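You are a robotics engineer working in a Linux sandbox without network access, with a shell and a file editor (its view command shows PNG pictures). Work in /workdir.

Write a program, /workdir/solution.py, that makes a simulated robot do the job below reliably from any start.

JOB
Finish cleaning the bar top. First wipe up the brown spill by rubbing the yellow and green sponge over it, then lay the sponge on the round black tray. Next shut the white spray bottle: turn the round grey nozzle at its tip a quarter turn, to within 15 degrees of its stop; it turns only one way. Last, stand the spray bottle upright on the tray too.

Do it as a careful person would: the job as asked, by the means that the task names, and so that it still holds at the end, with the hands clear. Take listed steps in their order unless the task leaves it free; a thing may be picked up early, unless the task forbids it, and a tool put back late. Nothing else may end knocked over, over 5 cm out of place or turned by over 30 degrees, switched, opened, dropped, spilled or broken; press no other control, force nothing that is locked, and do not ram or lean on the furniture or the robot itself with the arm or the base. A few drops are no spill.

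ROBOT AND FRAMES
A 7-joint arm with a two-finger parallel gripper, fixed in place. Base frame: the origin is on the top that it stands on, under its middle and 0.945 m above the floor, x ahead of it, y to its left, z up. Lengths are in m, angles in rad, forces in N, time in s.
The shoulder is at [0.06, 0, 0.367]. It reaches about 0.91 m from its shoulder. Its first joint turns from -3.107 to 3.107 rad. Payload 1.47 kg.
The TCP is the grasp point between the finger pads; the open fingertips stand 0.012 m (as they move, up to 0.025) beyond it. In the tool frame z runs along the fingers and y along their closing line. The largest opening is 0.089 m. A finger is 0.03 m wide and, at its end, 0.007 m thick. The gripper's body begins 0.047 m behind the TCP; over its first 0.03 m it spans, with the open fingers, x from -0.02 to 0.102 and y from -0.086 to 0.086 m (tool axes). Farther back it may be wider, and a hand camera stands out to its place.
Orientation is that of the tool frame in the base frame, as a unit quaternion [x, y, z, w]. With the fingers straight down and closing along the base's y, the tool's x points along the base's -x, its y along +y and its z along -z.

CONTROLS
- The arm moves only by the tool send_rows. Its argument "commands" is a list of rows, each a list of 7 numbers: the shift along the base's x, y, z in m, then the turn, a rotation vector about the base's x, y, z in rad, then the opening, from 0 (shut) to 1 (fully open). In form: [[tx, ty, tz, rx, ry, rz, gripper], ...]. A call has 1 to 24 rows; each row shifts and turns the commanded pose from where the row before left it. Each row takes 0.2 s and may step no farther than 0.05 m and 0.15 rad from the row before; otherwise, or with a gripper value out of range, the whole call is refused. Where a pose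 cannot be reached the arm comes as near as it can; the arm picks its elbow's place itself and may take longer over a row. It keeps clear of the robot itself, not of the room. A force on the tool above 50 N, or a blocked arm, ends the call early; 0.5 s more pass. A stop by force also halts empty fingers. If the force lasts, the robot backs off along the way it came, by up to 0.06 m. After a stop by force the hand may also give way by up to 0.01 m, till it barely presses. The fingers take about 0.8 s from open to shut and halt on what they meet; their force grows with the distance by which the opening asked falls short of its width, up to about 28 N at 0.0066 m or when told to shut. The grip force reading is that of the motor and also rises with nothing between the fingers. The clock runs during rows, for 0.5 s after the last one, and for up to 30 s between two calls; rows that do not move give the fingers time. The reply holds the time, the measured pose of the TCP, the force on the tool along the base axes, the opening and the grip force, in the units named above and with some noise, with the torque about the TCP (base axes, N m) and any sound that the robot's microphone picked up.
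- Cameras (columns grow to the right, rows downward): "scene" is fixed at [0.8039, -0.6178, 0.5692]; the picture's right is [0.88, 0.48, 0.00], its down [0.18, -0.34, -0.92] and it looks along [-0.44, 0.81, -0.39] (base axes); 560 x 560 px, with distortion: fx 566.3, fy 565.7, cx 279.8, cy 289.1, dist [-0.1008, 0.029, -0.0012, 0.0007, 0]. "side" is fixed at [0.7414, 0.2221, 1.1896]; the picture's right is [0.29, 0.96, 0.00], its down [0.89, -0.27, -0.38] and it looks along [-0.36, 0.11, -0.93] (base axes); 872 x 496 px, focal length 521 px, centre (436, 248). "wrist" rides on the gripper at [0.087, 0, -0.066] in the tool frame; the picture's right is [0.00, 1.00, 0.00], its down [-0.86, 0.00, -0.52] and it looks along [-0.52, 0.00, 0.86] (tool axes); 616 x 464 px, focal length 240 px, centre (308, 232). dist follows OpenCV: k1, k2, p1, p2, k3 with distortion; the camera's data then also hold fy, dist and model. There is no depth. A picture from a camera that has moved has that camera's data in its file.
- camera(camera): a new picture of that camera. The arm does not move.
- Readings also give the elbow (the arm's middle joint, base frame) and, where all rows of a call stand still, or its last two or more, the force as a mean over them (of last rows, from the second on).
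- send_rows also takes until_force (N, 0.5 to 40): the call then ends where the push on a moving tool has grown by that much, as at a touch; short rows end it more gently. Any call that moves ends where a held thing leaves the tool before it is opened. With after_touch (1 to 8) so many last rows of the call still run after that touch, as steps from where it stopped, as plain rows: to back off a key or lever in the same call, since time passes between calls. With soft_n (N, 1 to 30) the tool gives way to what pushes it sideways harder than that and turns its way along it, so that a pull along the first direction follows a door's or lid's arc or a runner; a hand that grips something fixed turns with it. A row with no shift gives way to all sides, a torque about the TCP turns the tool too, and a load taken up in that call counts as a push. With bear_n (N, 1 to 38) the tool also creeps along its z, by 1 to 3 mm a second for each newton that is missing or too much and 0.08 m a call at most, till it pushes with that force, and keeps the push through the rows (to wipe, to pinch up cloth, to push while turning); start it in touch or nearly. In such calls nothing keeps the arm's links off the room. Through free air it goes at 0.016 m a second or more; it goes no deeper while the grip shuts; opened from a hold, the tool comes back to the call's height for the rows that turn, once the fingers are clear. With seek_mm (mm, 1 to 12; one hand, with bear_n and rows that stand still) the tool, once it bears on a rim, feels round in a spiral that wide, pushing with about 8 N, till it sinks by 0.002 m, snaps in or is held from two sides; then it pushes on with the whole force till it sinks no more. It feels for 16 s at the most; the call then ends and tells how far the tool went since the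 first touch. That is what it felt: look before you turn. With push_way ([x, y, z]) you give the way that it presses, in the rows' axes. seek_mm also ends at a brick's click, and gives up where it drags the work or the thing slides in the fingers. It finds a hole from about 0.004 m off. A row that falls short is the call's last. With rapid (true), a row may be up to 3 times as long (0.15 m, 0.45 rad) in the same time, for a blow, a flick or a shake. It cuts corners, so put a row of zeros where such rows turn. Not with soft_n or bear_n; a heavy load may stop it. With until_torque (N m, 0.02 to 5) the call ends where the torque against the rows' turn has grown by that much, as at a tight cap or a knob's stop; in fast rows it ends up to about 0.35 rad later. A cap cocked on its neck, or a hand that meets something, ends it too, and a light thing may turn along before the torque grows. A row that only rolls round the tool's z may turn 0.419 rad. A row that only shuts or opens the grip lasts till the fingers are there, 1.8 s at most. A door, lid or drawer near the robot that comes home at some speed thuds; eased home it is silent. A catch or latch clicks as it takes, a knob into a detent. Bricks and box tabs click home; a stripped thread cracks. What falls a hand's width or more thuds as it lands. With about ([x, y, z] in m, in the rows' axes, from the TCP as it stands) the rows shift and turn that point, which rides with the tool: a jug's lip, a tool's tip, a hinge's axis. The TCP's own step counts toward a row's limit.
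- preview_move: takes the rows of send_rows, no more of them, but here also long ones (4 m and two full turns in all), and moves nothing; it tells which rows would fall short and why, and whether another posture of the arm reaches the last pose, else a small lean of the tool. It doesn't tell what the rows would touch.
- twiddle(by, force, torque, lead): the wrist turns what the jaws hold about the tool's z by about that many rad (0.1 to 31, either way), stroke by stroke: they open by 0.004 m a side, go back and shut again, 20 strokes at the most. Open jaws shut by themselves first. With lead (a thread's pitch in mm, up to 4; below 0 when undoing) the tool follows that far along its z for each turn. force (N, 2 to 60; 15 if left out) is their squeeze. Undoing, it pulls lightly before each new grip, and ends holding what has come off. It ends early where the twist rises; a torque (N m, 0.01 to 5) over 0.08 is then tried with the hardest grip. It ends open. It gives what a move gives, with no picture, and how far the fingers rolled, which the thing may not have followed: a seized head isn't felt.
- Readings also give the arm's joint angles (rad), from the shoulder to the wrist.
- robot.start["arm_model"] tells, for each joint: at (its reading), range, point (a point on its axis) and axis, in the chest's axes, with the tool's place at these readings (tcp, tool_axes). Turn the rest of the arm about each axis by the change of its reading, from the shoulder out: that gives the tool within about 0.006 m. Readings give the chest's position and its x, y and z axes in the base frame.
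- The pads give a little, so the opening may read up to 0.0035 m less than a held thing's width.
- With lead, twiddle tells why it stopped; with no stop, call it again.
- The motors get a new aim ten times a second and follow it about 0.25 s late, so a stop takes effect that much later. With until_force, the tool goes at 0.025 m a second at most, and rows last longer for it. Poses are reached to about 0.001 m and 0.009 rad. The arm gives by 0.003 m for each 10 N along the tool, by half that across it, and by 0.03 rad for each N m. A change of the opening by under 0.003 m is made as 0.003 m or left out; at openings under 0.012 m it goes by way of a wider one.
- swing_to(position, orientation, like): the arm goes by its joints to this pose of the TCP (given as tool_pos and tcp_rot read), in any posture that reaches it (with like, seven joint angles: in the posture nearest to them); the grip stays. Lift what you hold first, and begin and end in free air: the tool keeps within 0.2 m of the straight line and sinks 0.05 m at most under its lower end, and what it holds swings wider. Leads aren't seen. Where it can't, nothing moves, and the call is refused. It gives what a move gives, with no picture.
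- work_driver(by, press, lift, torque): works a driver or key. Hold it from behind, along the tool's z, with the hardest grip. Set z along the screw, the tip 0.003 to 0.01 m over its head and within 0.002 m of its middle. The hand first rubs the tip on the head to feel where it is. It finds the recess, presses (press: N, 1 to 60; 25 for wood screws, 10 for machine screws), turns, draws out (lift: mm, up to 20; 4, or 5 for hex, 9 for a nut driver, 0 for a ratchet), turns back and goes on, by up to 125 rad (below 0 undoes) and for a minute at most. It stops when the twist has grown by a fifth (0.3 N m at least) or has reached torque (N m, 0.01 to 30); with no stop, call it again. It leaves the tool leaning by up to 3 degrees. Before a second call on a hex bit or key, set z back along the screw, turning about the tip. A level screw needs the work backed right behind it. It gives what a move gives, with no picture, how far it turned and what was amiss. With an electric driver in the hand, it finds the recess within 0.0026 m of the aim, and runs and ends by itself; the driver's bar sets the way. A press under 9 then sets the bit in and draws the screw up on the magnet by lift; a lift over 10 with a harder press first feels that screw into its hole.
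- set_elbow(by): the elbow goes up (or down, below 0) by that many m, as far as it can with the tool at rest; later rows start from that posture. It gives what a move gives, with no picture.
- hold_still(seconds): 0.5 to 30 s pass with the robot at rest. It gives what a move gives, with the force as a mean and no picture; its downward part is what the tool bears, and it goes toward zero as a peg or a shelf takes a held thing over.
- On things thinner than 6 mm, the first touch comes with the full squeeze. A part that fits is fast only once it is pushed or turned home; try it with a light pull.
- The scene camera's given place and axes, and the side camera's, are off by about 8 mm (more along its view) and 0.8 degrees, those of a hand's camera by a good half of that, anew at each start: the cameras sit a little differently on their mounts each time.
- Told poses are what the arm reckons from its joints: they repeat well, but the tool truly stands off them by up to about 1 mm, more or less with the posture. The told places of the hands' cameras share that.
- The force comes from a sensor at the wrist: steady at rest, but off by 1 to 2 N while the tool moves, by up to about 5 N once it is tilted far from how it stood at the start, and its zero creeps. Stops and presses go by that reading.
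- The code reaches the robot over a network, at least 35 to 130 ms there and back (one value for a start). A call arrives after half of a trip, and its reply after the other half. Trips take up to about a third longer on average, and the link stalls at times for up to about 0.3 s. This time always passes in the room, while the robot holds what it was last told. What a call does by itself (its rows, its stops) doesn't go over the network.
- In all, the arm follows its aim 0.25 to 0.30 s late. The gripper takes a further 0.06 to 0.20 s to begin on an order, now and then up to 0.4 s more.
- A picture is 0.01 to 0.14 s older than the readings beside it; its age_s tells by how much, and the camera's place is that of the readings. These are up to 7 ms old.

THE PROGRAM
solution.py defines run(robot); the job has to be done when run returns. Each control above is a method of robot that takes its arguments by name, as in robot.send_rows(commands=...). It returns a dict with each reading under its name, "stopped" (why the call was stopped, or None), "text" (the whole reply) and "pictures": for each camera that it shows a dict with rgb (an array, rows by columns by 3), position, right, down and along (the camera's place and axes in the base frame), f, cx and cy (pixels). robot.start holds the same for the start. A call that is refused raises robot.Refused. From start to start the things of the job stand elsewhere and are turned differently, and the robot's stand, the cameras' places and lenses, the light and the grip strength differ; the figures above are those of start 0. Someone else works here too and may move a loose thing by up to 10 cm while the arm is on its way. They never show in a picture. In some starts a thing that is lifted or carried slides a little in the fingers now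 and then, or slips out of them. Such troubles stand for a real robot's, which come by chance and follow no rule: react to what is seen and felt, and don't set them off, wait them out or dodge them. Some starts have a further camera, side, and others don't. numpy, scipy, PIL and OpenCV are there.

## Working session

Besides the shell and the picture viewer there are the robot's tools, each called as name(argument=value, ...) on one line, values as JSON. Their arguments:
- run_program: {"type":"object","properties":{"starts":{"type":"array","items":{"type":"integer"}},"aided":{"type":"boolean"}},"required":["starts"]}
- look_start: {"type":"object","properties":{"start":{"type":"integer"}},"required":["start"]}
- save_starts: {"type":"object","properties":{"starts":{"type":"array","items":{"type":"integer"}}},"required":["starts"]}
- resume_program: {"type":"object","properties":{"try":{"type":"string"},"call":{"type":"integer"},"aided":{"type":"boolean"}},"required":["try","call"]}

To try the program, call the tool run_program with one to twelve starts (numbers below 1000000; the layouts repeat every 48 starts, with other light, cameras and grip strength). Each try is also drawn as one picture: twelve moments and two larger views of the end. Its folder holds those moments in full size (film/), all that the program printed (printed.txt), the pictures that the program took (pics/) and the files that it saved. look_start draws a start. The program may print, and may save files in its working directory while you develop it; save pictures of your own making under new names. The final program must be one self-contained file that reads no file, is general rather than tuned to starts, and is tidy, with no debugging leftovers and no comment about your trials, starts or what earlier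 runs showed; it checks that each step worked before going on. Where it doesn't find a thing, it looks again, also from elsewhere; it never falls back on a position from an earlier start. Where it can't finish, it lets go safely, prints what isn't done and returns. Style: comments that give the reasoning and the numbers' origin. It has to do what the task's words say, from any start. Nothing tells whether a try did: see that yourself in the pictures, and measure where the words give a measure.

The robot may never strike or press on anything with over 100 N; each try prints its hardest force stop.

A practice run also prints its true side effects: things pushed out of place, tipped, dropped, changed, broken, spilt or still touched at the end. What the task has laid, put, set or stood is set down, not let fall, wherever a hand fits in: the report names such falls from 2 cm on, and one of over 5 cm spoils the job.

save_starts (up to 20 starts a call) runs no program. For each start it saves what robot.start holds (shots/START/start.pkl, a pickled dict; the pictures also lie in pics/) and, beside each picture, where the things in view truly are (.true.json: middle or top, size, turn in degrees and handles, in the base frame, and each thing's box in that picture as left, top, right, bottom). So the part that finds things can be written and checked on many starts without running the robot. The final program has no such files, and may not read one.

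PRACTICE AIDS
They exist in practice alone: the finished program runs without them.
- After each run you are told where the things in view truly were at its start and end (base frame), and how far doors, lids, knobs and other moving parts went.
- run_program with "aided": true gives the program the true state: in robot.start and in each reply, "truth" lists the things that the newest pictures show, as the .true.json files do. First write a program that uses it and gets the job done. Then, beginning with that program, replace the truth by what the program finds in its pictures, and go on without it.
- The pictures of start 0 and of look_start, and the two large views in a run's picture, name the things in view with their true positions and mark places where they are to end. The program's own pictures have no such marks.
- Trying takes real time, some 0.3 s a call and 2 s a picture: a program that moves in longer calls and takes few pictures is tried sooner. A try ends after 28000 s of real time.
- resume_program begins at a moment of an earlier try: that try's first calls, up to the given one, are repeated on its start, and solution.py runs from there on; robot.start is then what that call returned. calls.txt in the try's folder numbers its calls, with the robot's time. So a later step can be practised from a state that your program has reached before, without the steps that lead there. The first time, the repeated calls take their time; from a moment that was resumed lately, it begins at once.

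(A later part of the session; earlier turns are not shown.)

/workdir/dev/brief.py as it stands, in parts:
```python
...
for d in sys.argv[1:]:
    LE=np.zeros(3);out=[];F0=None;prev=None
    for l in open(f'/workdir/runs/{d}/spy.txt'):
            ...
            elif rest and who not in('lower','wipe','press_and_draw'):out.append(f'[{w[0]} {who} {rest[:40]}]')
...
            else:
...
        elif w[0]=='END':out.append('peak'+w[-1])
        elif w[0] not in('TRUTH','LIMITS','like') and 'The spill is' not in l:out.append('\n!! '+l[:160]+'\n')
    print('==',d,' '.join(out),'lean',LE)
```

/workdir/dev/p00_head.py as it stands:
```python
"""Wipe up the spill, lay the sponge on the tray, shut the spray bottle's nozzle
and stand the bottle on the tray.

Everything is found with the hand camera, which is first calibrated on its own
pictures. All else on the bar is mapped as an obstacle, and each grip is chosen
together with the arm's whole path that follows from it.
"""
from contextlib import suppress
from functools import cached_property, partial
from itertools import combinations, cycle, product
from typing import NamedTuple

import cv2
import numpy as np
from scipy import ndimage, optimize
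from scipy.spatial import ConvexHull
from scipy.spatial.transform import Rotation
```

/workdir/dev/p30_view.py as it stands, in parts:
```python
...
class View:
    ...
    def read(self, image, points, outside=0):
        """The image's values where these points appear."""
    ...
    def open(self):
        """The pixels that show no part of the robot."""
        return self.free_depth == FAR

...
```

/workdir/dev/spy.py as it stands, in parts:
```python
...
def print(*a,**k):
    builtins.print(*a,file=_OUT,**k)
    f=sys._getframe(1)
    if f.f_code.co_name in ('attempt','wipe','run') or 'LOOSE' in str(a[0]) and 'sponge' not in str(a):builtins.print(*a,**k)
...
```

run_program(starts=[228,229,230,231,232,233])

```text
start 228: the program ran to its end; ended at 283 s after 189 calls; force stops 0; side effects: none; picture: runs/023_start228/film.png
truly, at the start (base frame, m): sponge middle [0.435, 0.557, 0.016]; round tray middle [0.601, 0.177, 0.012], turned -135.0 degrees; spray bottle nozzle middle [0.214, 0.288, 0.259], turned to 90.0 degrees (shut 0.0, open 90.0); spray bottle middle [0.254, 0.26, 0.135], turned -35.0 degrees; spray bottle trigger middle [0.224, 0.281, 0.225], turned to -0.0 degrees (shut 0.0, open 20.0)
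truly, at the end (base frame, m): sponge middle [0.673, 0.158, 0.02]; round tray middle [0.601, 0.177, 0.012], turned -135.0 degrees; spray bottle nozzle middle [0.488, 0.187, 0.263], turned to 0.0 degrees (shut 0.0, open 90.0); spray bottle middle [0.537, 0.192, 0.139], turned 6.0 degrees; spray bottle trigger middle [0.501, 0.188, 0.229], turned to -0.0 degrees (shut 0.0, open 20.0); ice cube middle [0.751, -0.045, 0.221], turned -128.0 degrees; ice cube middle [0.737, -0.035, 0.194], turned -141.0 degrees; ice cube middle [0.76, -0.016, 0.194], turned -137.0 degrees
truly, parts that move: spray bottle nozzle turns from 0 (shut) to 90 (open) degrees: 90 at the start, 0 to 90 on the way, 0 at the end; spray bottle trigger turns from 0 (shut) to 20 (open) degrees: -0 at the start, -0 to -0 on the way, -0 at the end; ring pull turns from 0 (shut) to 85 (open) degrees: -0 at the start, -0 to -0 on the way, -0 at the end; scored flap turns from 0 (shut) to 80 (open) degrees: 0 at the start, 0 to 0 on the way, 0 at the end
The spill is wiped up, the nozzle is shut, and sponge and bottle are on the tray.
END rss 456 peak 485

start 229: the program ran to its end; ended at 335 s after 218 calls; force stops 0; side effects: none; picture: runs/023_start229/film.png
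truly, at the start (base frame, m): sponge middle [0.508, 0.57, 0.016]; round tray middle [0.636, 0.212, 0.012], turned -135.0 degrees; spray bottle nozzle middle [0.184, 0.325, 0.259], turned to 90.0 degrees (shut 0.0, open 90.0); spray bottle middle [0.233, 0.319, 0.135], turned -7.0 degrees; plain tall glass middle [0.484, -0.039, 0.113], turned -135.0 degrees; ice cube middle [0.44, -0.166, 0.07], turned -102.0 degrees; ice cube middle [0.399, -0.172, 0.07], turned -127.0 degrees; ice cube middle [0.382, -0.204, 0.073], turned -136.0 degrees; ice cube middle [0.464, -0.194, 0.067], turned -141.0 degrees; ice cube middle [0.416, -0.168, 0.047], turned -166.0 degrees; ice cube middle [0.363, -0.226, 0.069], turned -98.0 degrees; ice cube middle [0.786, -0.01, 0.221], turned -128.0 degrees; ice cube middle [0.773, 0.001, 0.194], turned -141.0 degrees; ice cube middle [0.414, -0.236, 0.061], turned -69.0 degrees; ice cube middle [0.396, -0.212, 0.045], turned -165.0 degrees; ice cube middle [0.485, -0.206, 0.047], turned -117.0 degrees
truly, at the end (base frame, m): sponge middle [0.703, 0.191, 0.02]; round tray middle [0.636, 0.212, 0.012], turned -135.0 degrees; spray bottle nozzle middle [0.539, 0.202, 0.263], turned to 0.0 degrees (shut 0.0, open 90.0); spray bottle middle [0.58, 0.229, 0.139], turned 34.0 degrees; spray bottle trigger middle [0.55, 0.209, 0.229], turned to -0.0 degrees (shut 0.0, open 20.0); scored flap middle [0.786, 0.363, 0.095], turned to 0.0 degrees (shut 0.0, open 80.0); ring pull middle [0.795, 0.383, 0.097], turned to -0.0 degrees (shut 0.0, open 85.0); twist-off cap middle [0.912, 0.368, 0.226], turned -105.0 degrees; ice cube middle [0.796, 0.02, 0.194], turned -137.0 degrees; ice cube middle [0.773, 0.001, 0.194], turned -141.0 degrees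; ice cube middle [0.786, -0.01, 0.221], turned -128.0 degrees; lemon-lime soda can middle [0.792, 0.375, 0.05], turned -115.0 degrees; ice cube middle [0.801, -0.013, 0.195], turned -141.0 degrees; plain tall glass middle [0.484, -0.039, 0.113], turned -135.0 degrees
truly, parts that move: spray bottle nozzle turns from 0 (shut) to 90 (open) degrees: 90 at the start, 0 to 90 on the way, 0 at the end; spray bottle trigger turns from 0 (shut) to 20 (open) degrees: -0 at the start, -0 to -0 on the way, -0 at the end; ring pull turns from 0 (shut) to 85 (open) degrees: -0 at the start, -0 to -0 on the way, -0 at the end; scored flap turns from 0 (shut) to 80 (open) degrees: 0 at the start, 0 to 0 on the way, 0 at the end; top bar drawer unit drawer slides from 0 (shut) to 475 (open) mm: 0 at the start, 0 to 0 on the way, 0 at the end
stand_bottle: the arm does not take the planned posture
The spill is wiped up, the nozzle is shut, and sponge and bottle are on the tray.
END rss 505 peak 536

start 230: the program ran to its end; ended at 303 s after 203 calls; force stops 0; side effects: none; picture: runs/023_start230/film.png
truly, at the start (base frame, m): sponge middle [0.616, 0.564, 0.016]; round tray middle [0.636, 0.212, 0.012], turned -135.0 degrees; spray bottle nozzle middle [0.27, 0.288, 0.259], turned to 90.0 degrees (shut 0.0, open 90.0); spray bottle middle [0.319, 0.293, 0.135], turned 6.0 degrees; spray bottle trigger middle [0.283, 0.289, 0.225], turned to -0.0 degrees (shut 0.0, open 20.0); plain tall glass middle [0.484, -0.039, 0.113], turned -135.0 degrees; ice cube middle [0.786, -0.01, 0.221], turned -128.0 degrees; ice cube middle [0.773, 0.001, 0.194], turned -141.0 degrees; ice cube middle [0.796, 0.02, 0.194], turned -137.0 degrees; ice cube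 middle [0.44, -0.166, 0.07], turned -102.0 degrees
truly, at the end (base frame, m): sponge middle [0.704, 0.188, 0.02]; round tray middle [0.636, 0.212, 0.012], turned -135.0 degrees; spray bottle nozzle middle [0.507, 0.175, 0.263], turned to 0.0 degrees (shut 0.0, open 90.0); spray bottle middle [0.556, 0.183, 0.139], turned 9.0 degrees; spray bottle trigger middle [0.519, 0.177, 0.229], turned to -0.0 degrees (shut 0.0, open 20.0); ice cube middle [0.786, -0.01, 0.221], turned -128.0 degrees; ice cube middle [0.773, 0.001, 0.194], turned -141.0 degrees; ice cube middle [0.796, 0.02, 0.194], turned -137.0 degrees; twist-off cap middle [0.912, 0.368, 0.226], turned -105.0 degrees; sugar-rimmed glass middle [0.79, 0.004, 0.113], turned -135.0 degrees; plain tall glass middle [0.484, -0.039, 0.113], turned -135.0 degrees; scored flap middle [0.786, 0.363, 0.095], turned to 0.0 degrees (shut 0.0, open 80.0); ring pull middle [0.795, 0.383, 0.097], turned to -0.0 degrees (shut 0.0, open 85.0); pour spout middle [1.031, 0.267, 0.301], turned -111.0 degrees
truly, parts that move: spray bottle nozzle turns from 0 (shut) to 90 (open) degrees: 90 at the start, 0 to 90 on the way, 0 at the end; spray bottle trigger turns from 0 (shut) to 20 (open) degrees: -0 at the start, -0 to -0 on the way, -0 at the end; ring pull turns from 0 (shut) to 85 (open) degrees: -0 at the start, -0 to -0 on the way, -0 at the end; scored flap turns from 0 (shut) to 80 (open) degrees: 0 at the start, 0 to 0 on the way, 0 at the end
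The spill is wiped up, the nozzle is shut, and sponge and bottle are on the tray.
END rss 455 peak 484

start 231: the program ran to its end; ended at 295 s after 189 calls; force stops 0; side effects: none; picture: runs/023_start231/film.png
truly, at the start (base frame, m): sponge middle [0.491, 0.617, 0.016]; round tray middle [0.636, 0.212, 0.012], turned -135.0 degrees; spray bottle nozzle middle [0.187, 0.236, 0.259], turned to 90.0 degrees (shut 0.0, open 90.0); spray bottle middle [0.231, 0.213, 0.135], turned -27.0 degrees; spray bottle trigger middle [0.199, 0.23, 0.225], turned to -0.0 degrees (shut 0.0, open 20.0); plain tall glass middle [0.484, -0.039, 0.113], turned -135.0 degrees; ice cube middle [0.399, -0.172, 0.07], turned -127.0 degrees; ice cube middle [0.44, -0.166, 0.07], turned -102.0 degrees; ice cube middle [0.382, -0.204, 0.073], turned -136.0 degrees; ice cube middle [0.416, -0.168, 0.047], turned -166.0 degrees; ice cube middle [0.381, -0.184, 0.049], turned -132.0 degrees; ice cube middle [0.464, -0.194, 0.067], turned -141.0 degrees; sugar dish middle [0.293, -0.011, 0.014], turned -135.0 degrees; ice cube middle [0.363, -0.226, 0.069], turned -98.0 degrees; ice cube middle [0.366, -0.211, 0.044], turned -112.0 degrees; coaster middle [0.403, 0.113, 0.003], turned -127.0 degrees
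truly, at the end (base frame, m): sponge middle [0.708, 0.206, 0.02]; round tray middle [0.636, 0.212, 0.012], turned -135.0 degrees; spray bottle nozzle middle [0.518, 0.161, 0.263], turned to 0.1 degrees (shut 0.0, open 90.0); spray bottle middle [0.567, 0.167, 0.139], turned 8.0 degrees; spray bottle trigger middle [0.531, 0.163, 0.229], turned to -0.0 degrees (shut 0.0, open 20.0); ice cube middle [0.786, -0.01, 0.221], turned -128.0 degrees; ice cube middle [0.773, 0.001, 0.194], turned -141.0 degrees; ice cube middle [0.796, 0.02, 0.194], turned -137.0 degrees; twist-off cap middle [0.912, 0.368, 0.226], turned -105.0 degrees; plain tall glass middle [0.484, -0.039, 0.113], turned -135.0 degrees; sugar-rimmed glass middle [0.79, 0.004, 0.113], turned -135.0 degrees; scored flap middle [0.786, 0.363, 0.095], turned to 0.0 degrees (shut 0.0, open 80.0); ring pull middle [0.795, 0.383, 0.097], turned to -0.0 degrees (shut 0.0, open 85.0)
truly, parts that move: spray bottle nozzle turns from 0 (shut) to 90 (open) degrees: 90 at the start, 0.1 to 90 on the way, 0.1 at the end; spray bottle trigger turns from 0 (shut) to 20 (open) degrees: -0 at the start, -0 to -0 on the way, -0 at the end; ring pull turns from 0 (shut) to 85 (open) degrees: -0 at the start, -0 to -0 on the way, -0 at the end; scored flap turns from 0 (shut) to 80 (open) degrees: 0 at the start, 0 to 0 on the way, 0 at the end
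The spill is wiped up, the nozzle is shut, and sponge and bottle are on the tray.
END rss 456 peak 485

start 232: the program ran to its end; ended at 361 s after 241 calls; force stops 0; side effects: none; picture: runs/023_start232/film.png
truly, at the start (base frame, m): sponge middle [0.554, 0.598, 0.016]; round tray middle [0.636, 0.212, 0.012], turned -135.0 degrees; spray bottle nozzle middle [0.31, 0.352, 0.259], turned to 90.0 degrees (shut 0.0, open 90.0); spray bottle middle [0.31, 0.303, 0.135], turned -89.0 degrees; spray bottle trigger middle [0.31, 0.34, 0.225], turned to -0.0 degrees (shut 0.0, open 20.0)
truly, at the end (base frame, m): sponge middle [0.671, 0.142, 0.02]; round tray middle [0.636, 0.212, 0.012], turned -135.0 degrees; spray bottle nozzle middle [0.562, 0.295, 0.263], turned to 0.0 degrees (shut 0.0, open 90.0); spray bottle middle [0.562, 0.246, 0.139], turned -90.0 degrees; spray bottle trigger middle [0.562, 0.282, 0.229], turned to -0.0 degrees (shut 0.0, open 20.0); ice cube middle [0.786, -0.01, 0.221], turned -128.0 degrees; ice cube middle [0.773, 0.001, 0.194], turned -141.0 degrees; ice cube middle [0.796, 0.02, 0.194], turned -137.0 degrees
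truly, parts that move: spray bottle nozzle turns from 0 (shut) to 90 (open) degrees: 90 at the start, -0 to 90 on the way, 0 at the end; spray bottle trigger turns from 0 (shut) to 20 (open) degrees: -0 at the start, -0 to -0 on the way, -0 at the end; ring pull turns from 0 (shut) to 85 (open) degrees: -0 at the start, -0 to -0 on the way, -0 at the end; scored flap turns from 0 (shut) to 80 (open) degrees: 0 at the start, 0 to 0 on the way, 0 at the end
stand_bottle: swing_to was refused: it found no way there; nothing moved
The spill is wiped up, the nozzle is shut, and sponge and bottle are on the tray.
END rss 500 peak 538

start 233: the program ran to its end; ended at 313 s after 204 calls; force stops 0; side effects: none; picture: runs/023_start233/film.png
truly, at the start (base frame, m): sponge middle [0.642, 0.588, 0.016]; round tray middle [0.566, 0.141, 0.012], turned -135.0 degrees; spray bottle nozzle middle [0.171, 0.235, 0.259], turned to 90.0 degrees (shut 0.0, open 90.0); spray bottle middle [0.22, 0.24, 0.135], turned 6.0 degrees; spray bottle trigger middle [0.183, 0.236, 0.225], turned to -0.0 degrees (shut 0.0, open 20.0)
truly, at the end (base frame, m): sponge middle [0.635, 0.119, 0.02]; round tray middle [0.566, 0.141, 0.012], turned -135.0 degrees; spray bottle nozzle middle [0.437, 0.106, 0.263], turned to 0.2 degrees (shut 0.0, open 90.0); spray bottle middle [0.486, 0.111, 0.139], turned 6.0 degrees; spray bottle trigger middle [0.449, 0.107, 0.229], turned to -0.0 degrees (shut 0.0, open 20.0); ice cube middle [0.715, -0.081, 0.221], turned -128.0 degrees; ice cube middle [0.702, -0.07, 0.194], turned -141.0 degrees; ice cube middle [0.725, -0.051, 0.194], turned -137.0 degrees
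truly, parts that move: spray bottle nozzle turns from 0 (shut) to 90 (open) degrees: 90 at the start, 0.2 to 90 on the way, 0.2 at the end; spray bottle trigger turns from 0 (shut) to 20 (open) degrees: -0 at the start, -0 to -0 on the way, -0 at the end; ring pull turns from 0 (shut) to 85 (open) degrees: -0 at the start, -0 to -0 on the way, -0 at the end; scored flap turns from 0 (shut) to 80 (open) degrees: 0 at the start, 0 to 0 on the way, 0 at the end; top bar drawer unit drawer slides from 0 (shut) to 475 (open) mm: 0 at the start, 0 to 0 on the way, 0 at the end; second bar drawer unit drawer slides from 0 (shut) to 475 (open) mm: 0 at the start, 0 to 0 on the way, 0 at the end
The spill is wiped up, the nozzle is shut, and sponge and bottle are on the tray.
END rss 457 peak 486
```

```bash
cd /workdir; python - <<'E'
s=open('dev/brief.py').read()
if 'hangs' not in s:
    s=s.replace("        elif w[0]=='END'","""        elif w[0]=='hangs':
            v=np.array([float(x) for x in l[l.index('[')+1:l.index(']')].split()]);LE=np.maximum(LE,abs(v))
            if w[1]!='True':out.append('HANG '+l.strip())
        elif w[0]=='slid':
            if float(w[1])>.003:out.append('slid'+w[1])
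        elif w[0]=='refit':
            if w[1]=='None':out.append('refitNone')
            else:
                v=np.array([float(x) for x in l[l.index('[')+1:l.index(']')].split()])
                if np.linalg.norm(v)>.003:out.append('refit%s'%v)
        elif w[0]=='END'""").replace("out=[];F0","LE=np.zeros(3);out=[];F0").replace("' '.join(out))","' '.join(out),'lean',LE)")
    open('dev/brief.py','w').write(s)
E
python dev/brief.py $(cd runs; ls -d 023*); grep -B6 -A2 "refused\|does not take" runs/023*/spy.txt | cut -c1-210; python -c "
from PIL import Image;print(Image.open('runs/023_start228/film.png').size)"
```

```text
== 023_start228 plan_p:0.055 carry_:0.055 left0, seen1.00 carry_:0.036 turn_n:0.055 m0.81 m0.75 [99 turn_ dF [-0.5, -0.2, 3.1] g0.0235] [100 turn_ dF [-1.1, 0.1, 3.7] g0.0235] noz3,1.87 stand_:0.051 m0.63 [144 stand dF [2.0, -1.0, 0.4] g0.0348] [180 leave dF [0.6, -1.2, -0.6] g0.0576] peak485 lean [0.006 0.089 0.029]
== 023_start229 plan_p:None plan_p:0.055 press_:0.055 plan_p:0.055 carry_:0.055 left0, seen0.99 carry_:0.036 turn_n:0.055 m0.72 m0.75 [113 turn_ dF [-3.1, 0.4, 3.9] g0.0235] [114 turn_ dF [-1.5, -0.7, 4.9] g0.0235] noz0,2.08 [125 swing dq 0.122] [126 swing dq 0.117] [127 swing dq 0.112] [128 swing dq 0.108] 
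!! stand_bottle: the arm does not take the planned posture
 stand_:0.055 m0.71 [190 leave dF [0.5, 0.9, -0.1] g0.0391] sponge:NONE@212 peak536 lean [0.002 0.103 0.019]
== 023_start230 plan_p:None plan_p:None plan_p:None plan_p:None plan_p:0.055 press_:0.047 plan_p:0.055 carry_:0.055 left0, seen0.97 carry_:0.036 turn_n:0.055 m0.64 m0.70 [113 turn_ dF [0.7, 0.9, 0.4] g0.0236] [114 turn_ dF [1.2, -0.6, 3.8] g0.0236] [115 turn_ dF [0.0, -0.8, 3.5] g0.0236] noz0,2.14 stand_:0.055 m0.66 [158 stand dF [1.8, 0.7, 0.3] g0.0344] refit[-0.001  0.001 -0.008] peak484 lean [0.002 0.105 0.016]
== 023_start231 plan_p:0.04 carry_:0.037 left0, seen1.00 carry_:0.036 turn_n:0.055 m0.77 m0.69 [103 turn_ dF [0.3, -0.5, 1.4] g0.0235] noz3,1.8 stand_:0.055 [136 swing dq 0.026] m0.65 refit[-0.    -0.002 -0.003] refit[ 0.    -0.001 -0.003] refit[ 0.    -0.001 -0.003] peak485 lean [0.    0.105 0.033]
== 023_start232 plan_p:None plan_p:0.055 press_:0.055 plan_p:0.055 carry_:0.055 left0, seen1.00 carry_:0.036 turn_n:0.055 m0.72 m0.69 [114 turn_ dF [0.5, -0.8, -1.3] g0.0238] [115 turn_ dF [1.3, -0.3, -1.8] g0.0238] [116 turn_ dF [1.4, -0.4, -0.5] g0.0417] [117 turn_ dF [1.1, -0.5, -0.6] g0.0417] noz3,1.92 stand_:0.029 [141 swing dq 0.028] [142 swing dq 0.024] [143 swing dq 0.036] 
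!! stand_bottle: swing_to was refused: it found no way there; nothing moved
 [144 swing dq 0.039] [151 swing dq 0.023] stand_:0.041 m0.70 [187 stand dF [-0.3, -1.4, 0.0] g0.0359] slid0.009 slid0.012 slid0.012 sponge:NONE@234 peak538 lean [0.025 0.045 0.068]
== 023_start233 plan_p:None plan_p:0.03 plan_p:0.055 press_:0.054 plan_p:0.055 carry_:0.055 left0, seen1.00 carry_:0.036 turn_n:0.055 m0.70 m0.68 [118 turn_ dF [0.3, 0.2, 2.8] g0.0237] [119 turn_ dF [0.0, 0.7, 3.0] g0.0237] noz0,2.21 stand_:0.054 [150 swing dq 0.027] m0.64 peak486 lean [0.    0.05  0.008]
runs/023_start229/spy.txt-126 look_from<overview<see_tray swing_to t 204.4 [0.4871, 0.0216, 0.4533] F [0.2, -0.1, 0.4] M [-0.02, 0.06, 0.04] gap 0.0415 0.0 dq 0.117  
runs/023_start229/spy.txt-    like [-1.441  1.528  2.238  2.052 -0.923  1.586 -2.057] got [-1.688  1.19   2.114  2.093 -0.611  1.316 -2.288]
runs/023_start229/spy.txt-127 look_from<overview<see_tray swing_to t 205.2 [0.4871, 0.0215, 0.4528] F [0.3, 0.0, 0.3] M [-0.02, 0.05, 0.05] gap 0.0415 0.0 dq 0.112  
runs/023_start229/spy.txt-    like [-1.441  1.528  2.238  2.052 -0.923  1.586 -2.057] got [-1.679  1.203  2.115  2.093 -0.625  1.325 -2.278]
runs/023_start229/spy.txt-128 look_from<overview<see_tray swing_to t 206.1 [0.487, 0.0217, 0.453] F [0.2, 0.0, 0.2] M [-0.01, 0.04, 0.04] gap 0.0415 0.1 dq 0.108  
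runs/023_start229/spy.txt-    like [-1.441  1.528  2.238  2.052 -0.923  1.586 -2.057] got [-1.67   1.216  2.119  2.091 -0.637  1.332 -2.269]
runs/023_start229/spy.txt:stand_bottle: the arm does not take the planned posture
runs/023_start229/spy.txt-    plan look_from 192 (88, 0.055, array([-1.274,  0.809,  2.251,  2.178, -0.262,  1.508, -2.556])) 0.5s
runs/023_start229/spy.txt-129 look_from<overview<map_room swing_to t 208.1 [0.2868, 0.2426, 0.4206] F [0.3, -0.3, 0.3] M [0.06, 0.06, 0.0] gap 0.0415 0.0 dq 0.020  
--
runs/023_start232/spy.txt-    plan stand_bottle 1848 (626, 0.029, array([-1.738, -1.282,  1.931,  2.798,  2.177,  2.614, -2.805])) 5.5s
runs/023_start232/spy.txt-139 stand_bottle<attempt send_rows t 224.2 [0.2529, 0.3891, 0.3659] F [-0.5, -0.2, 0.4] M [0.04, -0.04, 0.04] gap 0.0577 0.0   
runs/023_start232/spy.txt-140 stand_bottle<attempt swing_to t 226.3 [0.2122, 0.1817, 0.3208] F [0.5, -0.8, 0.1] M [0.07, 0.03, -0.11] gap 0.0577 0.0 dq 0.002  
runs/023_start232/spy.txt-141 stand_bottle<attempt swing_to t 228.0 [0.2229, 0.2037, 0.3398] F [0.9, 1.0, 0.0] M [-0.05, 0.02, 0.2] gap 0.0577 0.0 dq 0.028  
runs/023_start232/spy.txt-142 stand_bottle<attempt swing_to t 229.2 [0.3098, 0.0809, 0.4163] F [0.7, 1.4, 0.0] M [-0.06, 0.02, 0.13] gap 0.0577 0.1 dq 0.024  
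runs/023_start232/spy.txt-143 stand_bottle<attempt swing_to t 230.4 [0.3329, 0.159, 0.329] F [0.4, 1.2, 0.0] M [-0.09, 0.02, 0.07] gap 0.0577 0.2 dq 0.036  
runs/023_start232/spy.txt:stand_bottle: swing_to was refused: it found no way there; nothing moved
runs/023_start232/spy.txt-    plan look_from 192 (37, 0.055, array([-1.773, -1.097,  1.013,  2.513,  1.192,  2.333, -1.932])) 0.4s
runs/023_start232/spy.txt-144 look_from<overview<map_room swing_to t 232.4 [0.3474, 0.0766, 0.3372] F [0.4, 1.3, -0.2] M [-0.11, 0.02, 0.06] gap 0.0577 0.1 dq 0.039  
(1280, 1000)
```

View /workdir/runs/023_start232/film.png

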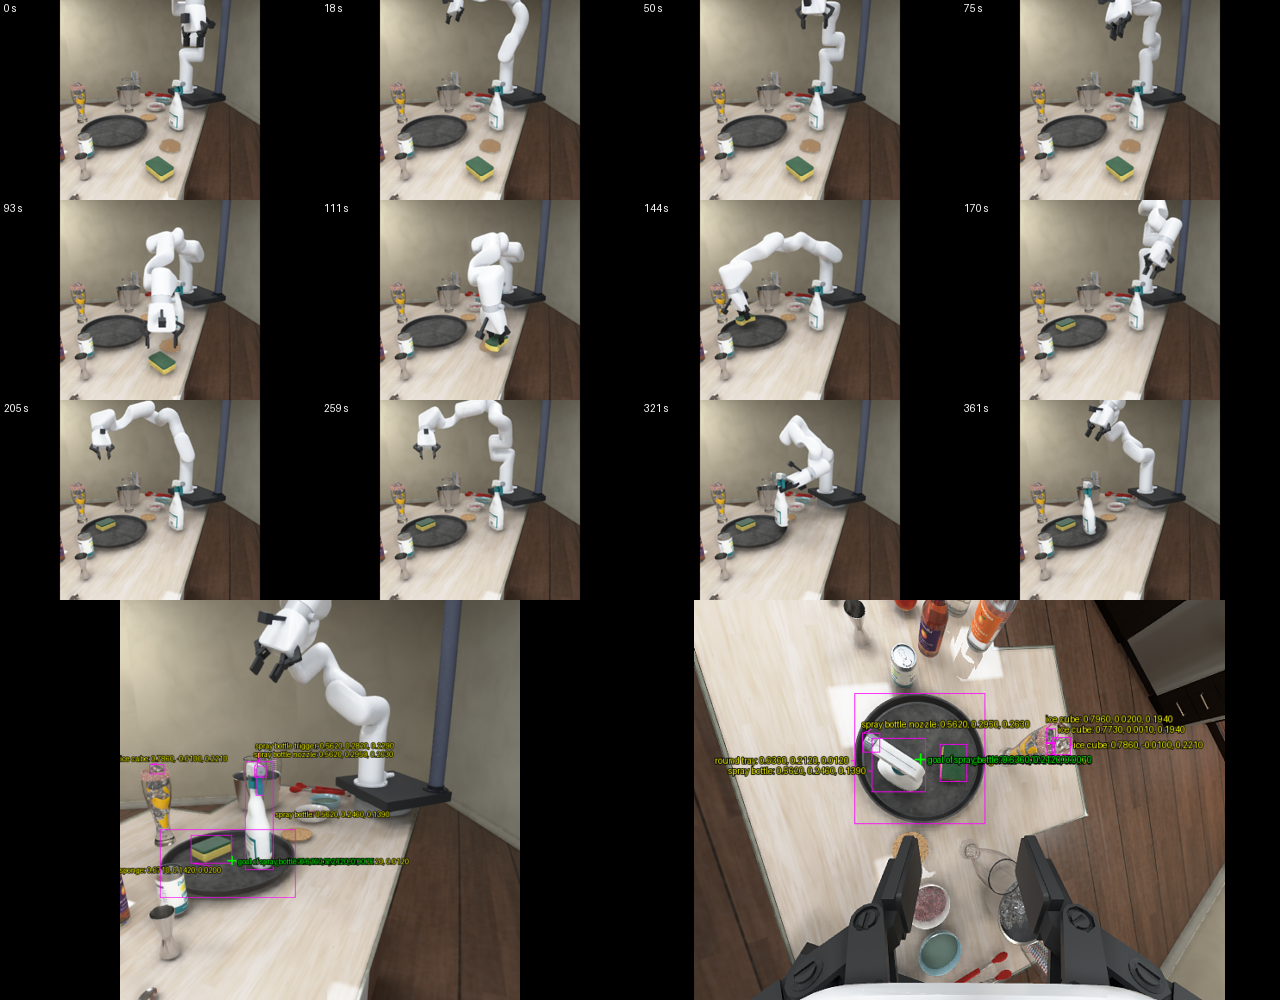

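```bash
cd /workdir/dev; ls -la; cat build.sh; wc -l p*.py; ls /workdir; ls /workdir/tries 2>/dev/null | tail -20
```

```text
total 48504
drwxr-xr-x 2 agent agent     4096 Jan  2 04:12 .
drwxr-xr-x 8 agent agent     4096 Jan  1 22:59 ..
-rw-r--r-- 1 agent agent     2432 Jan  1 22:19 E.npy
-rw-r--r-- 1 agent agent    22448 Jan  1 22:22 R0.npy
-rw-r--r-- 1 agent agent    24608 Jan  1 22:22 R1.npy
-rw-r--r-- 1 agent agent      125 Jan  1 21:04 aided.sh
-rw-r--r-- 1 agent agent  2045324 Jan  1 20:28 b.png
-rw-r--r-- 1 agent agent     2548 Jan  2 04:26 brief.py
-rw-r--r-- 1 agent agent      341 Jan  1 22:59 build.sh
-rw-r--r-- 1 agent agent   813934 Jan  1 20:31 c.png
-rw-r--r-- 1 agent agent      367 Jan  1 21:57 c1.py
-rw-r--r-- 1 agent agent     3274 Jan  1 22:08 c10.py
-rw-r--r-- 1 agent agent     1179 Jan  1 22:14 c11.py
-rw-r--r-- 1 agent agent      586 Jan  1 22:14 c12.py
-rw-r--r-- 1 agent agent     1143 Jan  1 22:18 c13.py
-rw-r--r-- 1 agent agent      851 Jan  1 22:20 c14.py
-rw-r--r-- 1 agent agent      524 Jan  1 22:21 c15.py
-rw-r--r-- 1 agent agent     1607 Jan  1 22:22 c16.py
-rw-r--r-- 1 agent agent      717 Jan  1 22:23 c17.py
-rw-r--r-- 1 agent agent      821 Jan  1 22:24 c18.py
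-rw-r--r-- 1 agent agent      103 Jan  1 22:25 c19.py
-rw-r--r-- 1 agent agent      706 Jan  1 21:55 c2.py
-rw-r--r-- 1 agent agent      880 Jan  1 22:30 c20.py
-rw-r--r-- 1 agent agent      638 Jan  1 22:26 c21.py
-rw-r--r-- 1 agent agent      833 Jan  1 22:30 c22.py
-rw-r--r-- 1 agent agent      369 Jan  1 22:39 c23.py
-rw-r--r-- 1 agent agent      602 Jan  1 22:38 c24.py
-rw-r--r-- 1 agent agent      368 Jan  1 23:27 c25.py
-rw-r--r-- 1 agent agent      442 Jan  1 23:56 c26.py
-rw-r--r-- 1 agent agent      896 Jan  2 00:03 c27.py
-rw-r--r-- 1 agent agent      462 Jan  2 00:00 c28.py
-rw-r--r-- 1 agent agent      827 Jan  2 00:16 c29.py
-rw-r--r-- 1 agent agent     1554 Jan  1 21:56 c3.py
-rw-r--r-- 1 agent agent      786 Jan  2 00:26 c30.py
-rw-r--r-- 1 agent agent      530 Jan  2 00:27 c31.py
-rw-r--r-- 1 agent agent      767 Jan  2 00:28 c32.py
-rw-r--r-- 1 agent agent      735 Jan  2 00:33 c33.py
-rw-r--r-- 1 agent agent      720 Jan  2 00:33 c34.py
-rw-r--r-- 1 agent agent      821 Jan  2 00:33 c35.py
-rw-r--r-- 1 agent agent     1155 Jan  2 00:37 c36.py
-rw-r--r-- 1 agent agent      400 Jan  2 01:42 c37.py
-rw-r--r-- 1 agent agent      707 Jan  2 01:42 c38.py
-rw-r--r-- 1 agent agent      577 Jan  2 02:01 c39.py
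-rw-r--r-- 1 agent agent      969 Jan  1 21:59 c4.py
-rw-r--r-- 1 agent agent      670 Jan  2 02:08 c40.py
-rw-r--r-- 1 agent agent     2412 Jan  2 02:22 c41.py
-rw-r--r-- 1 agent agent     1689 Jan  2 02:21 c42.py
-rw-r--r-- 1 agent agent     1115 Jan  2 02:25 c43.py
-rw-r--r-- 1 agent agent      601 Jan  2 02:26 c44.py
-rw-r--r-- 1 agent agent     1205 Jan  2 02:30 c45.py
-rw-r--r-- 1 agent agent     1393 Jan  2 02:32 c46.py
-rw-r--r-- 1 agent agent     1212 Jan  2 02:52 c47.py
-rw-r--r-- 1 agent agent      239 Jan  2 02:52 c48.py
-rw-r--r-- 1 agent agent     1494 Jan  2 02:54 c49.py
-rw-r--r-- 1 agent agent      345 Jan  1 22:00 c5.py
-rw-r--r-- 1 agent agent      428 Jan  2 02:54 c50.py
-rw-r--r-- 1 agent agent      999 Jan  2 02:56 c51.py
-rw-r--r-- 1 agent agent     2218 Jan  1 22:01 c6.py
-rw-r--r-- 1 agent agent      522 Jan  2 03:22 c60.py
-rw-r--r-- 1 agent agent     1493 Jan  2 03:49 c61.py
-rw-r--r-- 1 agent agent      732 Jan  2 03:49 c62.py
-rw-r--r-- 1 agent agent      593 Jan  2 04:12 c63.py
-rw-r--r-- 1 agent agent      495 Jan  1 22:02 c7.py
-rw-r--r-- 1 agent agent      314 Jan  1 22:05 c8.py
-rw-r--r-- 1 agent agent      973 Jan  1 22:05 c9.py
-rw-r--r-- 1 agent agent 21785614 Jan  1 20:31 carve.npz
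-rw-r--r-- 1 agent agent     1551 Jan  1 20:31 carve.py
-rw-r--r-- 1 agent agent      268 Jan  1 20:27 common.py
-rw-r--r-- 1 agent agent     1004 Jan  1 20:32 e1.py
-rw-r--r-- 1 agent agent     1941 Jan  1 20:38 e2.py
-rw-r--r-- 1 agent agent     1527 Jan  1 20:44 e3.py
-rw-r--r-- 1 agent agent     1415 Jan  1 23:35 e4.py
-rw-r--r-- 1 agent agent     2259 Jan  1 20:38 explib.py
-rw-r--r-- 1 agent agent     3735 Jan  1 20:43 expplan.py
-rw-r--r-- 1 agent agent     2367 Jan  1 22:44 fake.py
-rw-r--r-- 1 agent agent     2952 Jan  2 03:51 fault.py
-rw-r--r-- 1 agent agent      538 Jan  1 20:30 kin0.py
-rw-r--r-- 1 agent agent    63923 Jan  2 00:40 log.pkl
-rw-r--r-- 1 agent agent     2840 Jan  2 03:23 mkfault.py
-rw-r--r-- 1 agent agent  1381154 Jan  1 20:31 o.png
-rw-r--r-- 1 agent agent      696 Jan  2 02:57 o0.txt
-rw-r--r-- 1 agent agent      732 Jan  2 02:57 o1.txt
-rw-r--r-- 1 agent agent    81278 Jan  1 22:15 off.pkl
-rw-r--r-- 1 agent agent     1274 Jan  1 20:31 ortho.py
-rw-r--r-- 1 agent agent      646 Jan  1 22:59 p00_head.py
-rw-r--r-- 1 agent agent     8352 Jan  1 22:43 p10_arm.py
-rw-r--r-- 1 agent agent    11725 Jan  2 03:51 p20_room.py
-rw-r--r-- 1 agent agent    13366 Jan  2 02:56 p30_view.py
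-rw-r--r-- 1 agent agent     7606 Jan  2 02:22 p31_find.py
-rw-r--r-- 1 agent agent    10178 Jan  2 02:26 p32_bottle.py
-rw-r--r-- 1 agent agent     6276 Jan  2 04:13 p33_map.py
-rw-r--r-- 1 agent agent     5145 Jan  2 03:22 p40_bak21.py
-rw-r--r-- 1 agent agent     6044 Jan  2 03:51 p40_hand.py
-rw-r--r-- 1 agent agent    37128 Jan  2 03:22 p50_bak21.py
-rw-r--r-- 1 agent agent    40551 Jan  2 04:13 p50_job.py
-rw-r--r-- 1 agent agent    28238 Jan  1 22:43 p50_old.py
-rw-r--r-- 1 agent agent     2159 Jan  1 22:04 pv.py
-rw-r--r-- 1 agent agent     1234 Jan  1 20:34 rect.py
-rw-r--r-- 1 agent agent     1672 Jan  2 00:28 rim.py
-rw-r--r-- 1 agent agent  3158300 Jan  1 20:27 scene0.png
-rw-r--r-- 1 agent agent  3052138 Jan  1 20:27 scene1.png
-rw-r--r-- 1 agent agent  3058024 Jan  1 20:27 scene2.png
-rw-r--r-- 1 agent agent  3083133 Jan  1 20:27 scene3.png
-rw-r--r-- 1 agent agent      675 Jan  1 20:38 sheet.py
-rw-r--r-- 1 agent agent      771 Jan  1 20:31 showc.py
-rw-r--r-- 1 agent agent  4058336 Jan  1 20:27 side0.png
-rw-r--r-- 1 agent agent  3991699 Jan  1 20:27 side1.png
-rw-r--r-- 1 agent agent     4537 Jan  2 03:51 spy.py
-rw-r--r-- 1 agent agent        0 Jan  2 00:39 spy.txt
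-rw-r--r-- 1 agent agent      920 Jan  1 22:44 stub.py
-rw-r--r-- 1 agent agent      694 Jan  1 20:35 t1.py
-rw-r--r-- 1 agent agent     1639 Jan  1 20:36 t2.py
-rw-r--r-- 1 agent agent     1117 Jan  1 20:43 t3.py
-rw-r--r-- 1 agent agent      566 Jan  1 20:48 t4.py
-rw-r--r-- 1 agent agent      956 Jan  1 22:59 t5.py
-rw-r--r-- 1 agent agent     1178 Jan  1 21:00 t6.py
-rw-r--r-- 1 agent agent     1602 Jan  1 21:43 t7.py
-rw-r--r-- 1 agent agent     1132 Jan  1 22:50 t8.py
-rw-r--r-- 1 agent agent     1549 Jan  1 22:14 truthworld.py
-rw-r--r-- 1 agent agent  2433223 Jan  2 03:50 v.png
cd /workdir/dev
python - "$@" <<'P'
import sys
parts=[open(f).read().strip('\n') for f in 'p00_head.py p10_arm.py p20_room.py p30_view.py p31_find.py p32_bottle.py p33_map.py p40_hand.py p50_job.py'.split()+sys.argv[1:]]
open('../solution.py','w').write('\n\n\n'.join(parts)+'\n')
P
python -m py_compile ../solution.py; wc -l ../solution.py
    18 p00_head.py
   180 p10_arm.py
   232 p20_room.py
   273 p30_view.py
   136 p31_find.py
   178 p32_bottle.py
   108 p33_map.py
   132 p40_bak21.py
   154 p40_hand.py
   729 p50_bak21.py
   790 p50_job.py
   564 p50_old.py
    26 pv.py
  3520 total
__pycache__
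dev
pics
runs
shots
solution.py
start0
```

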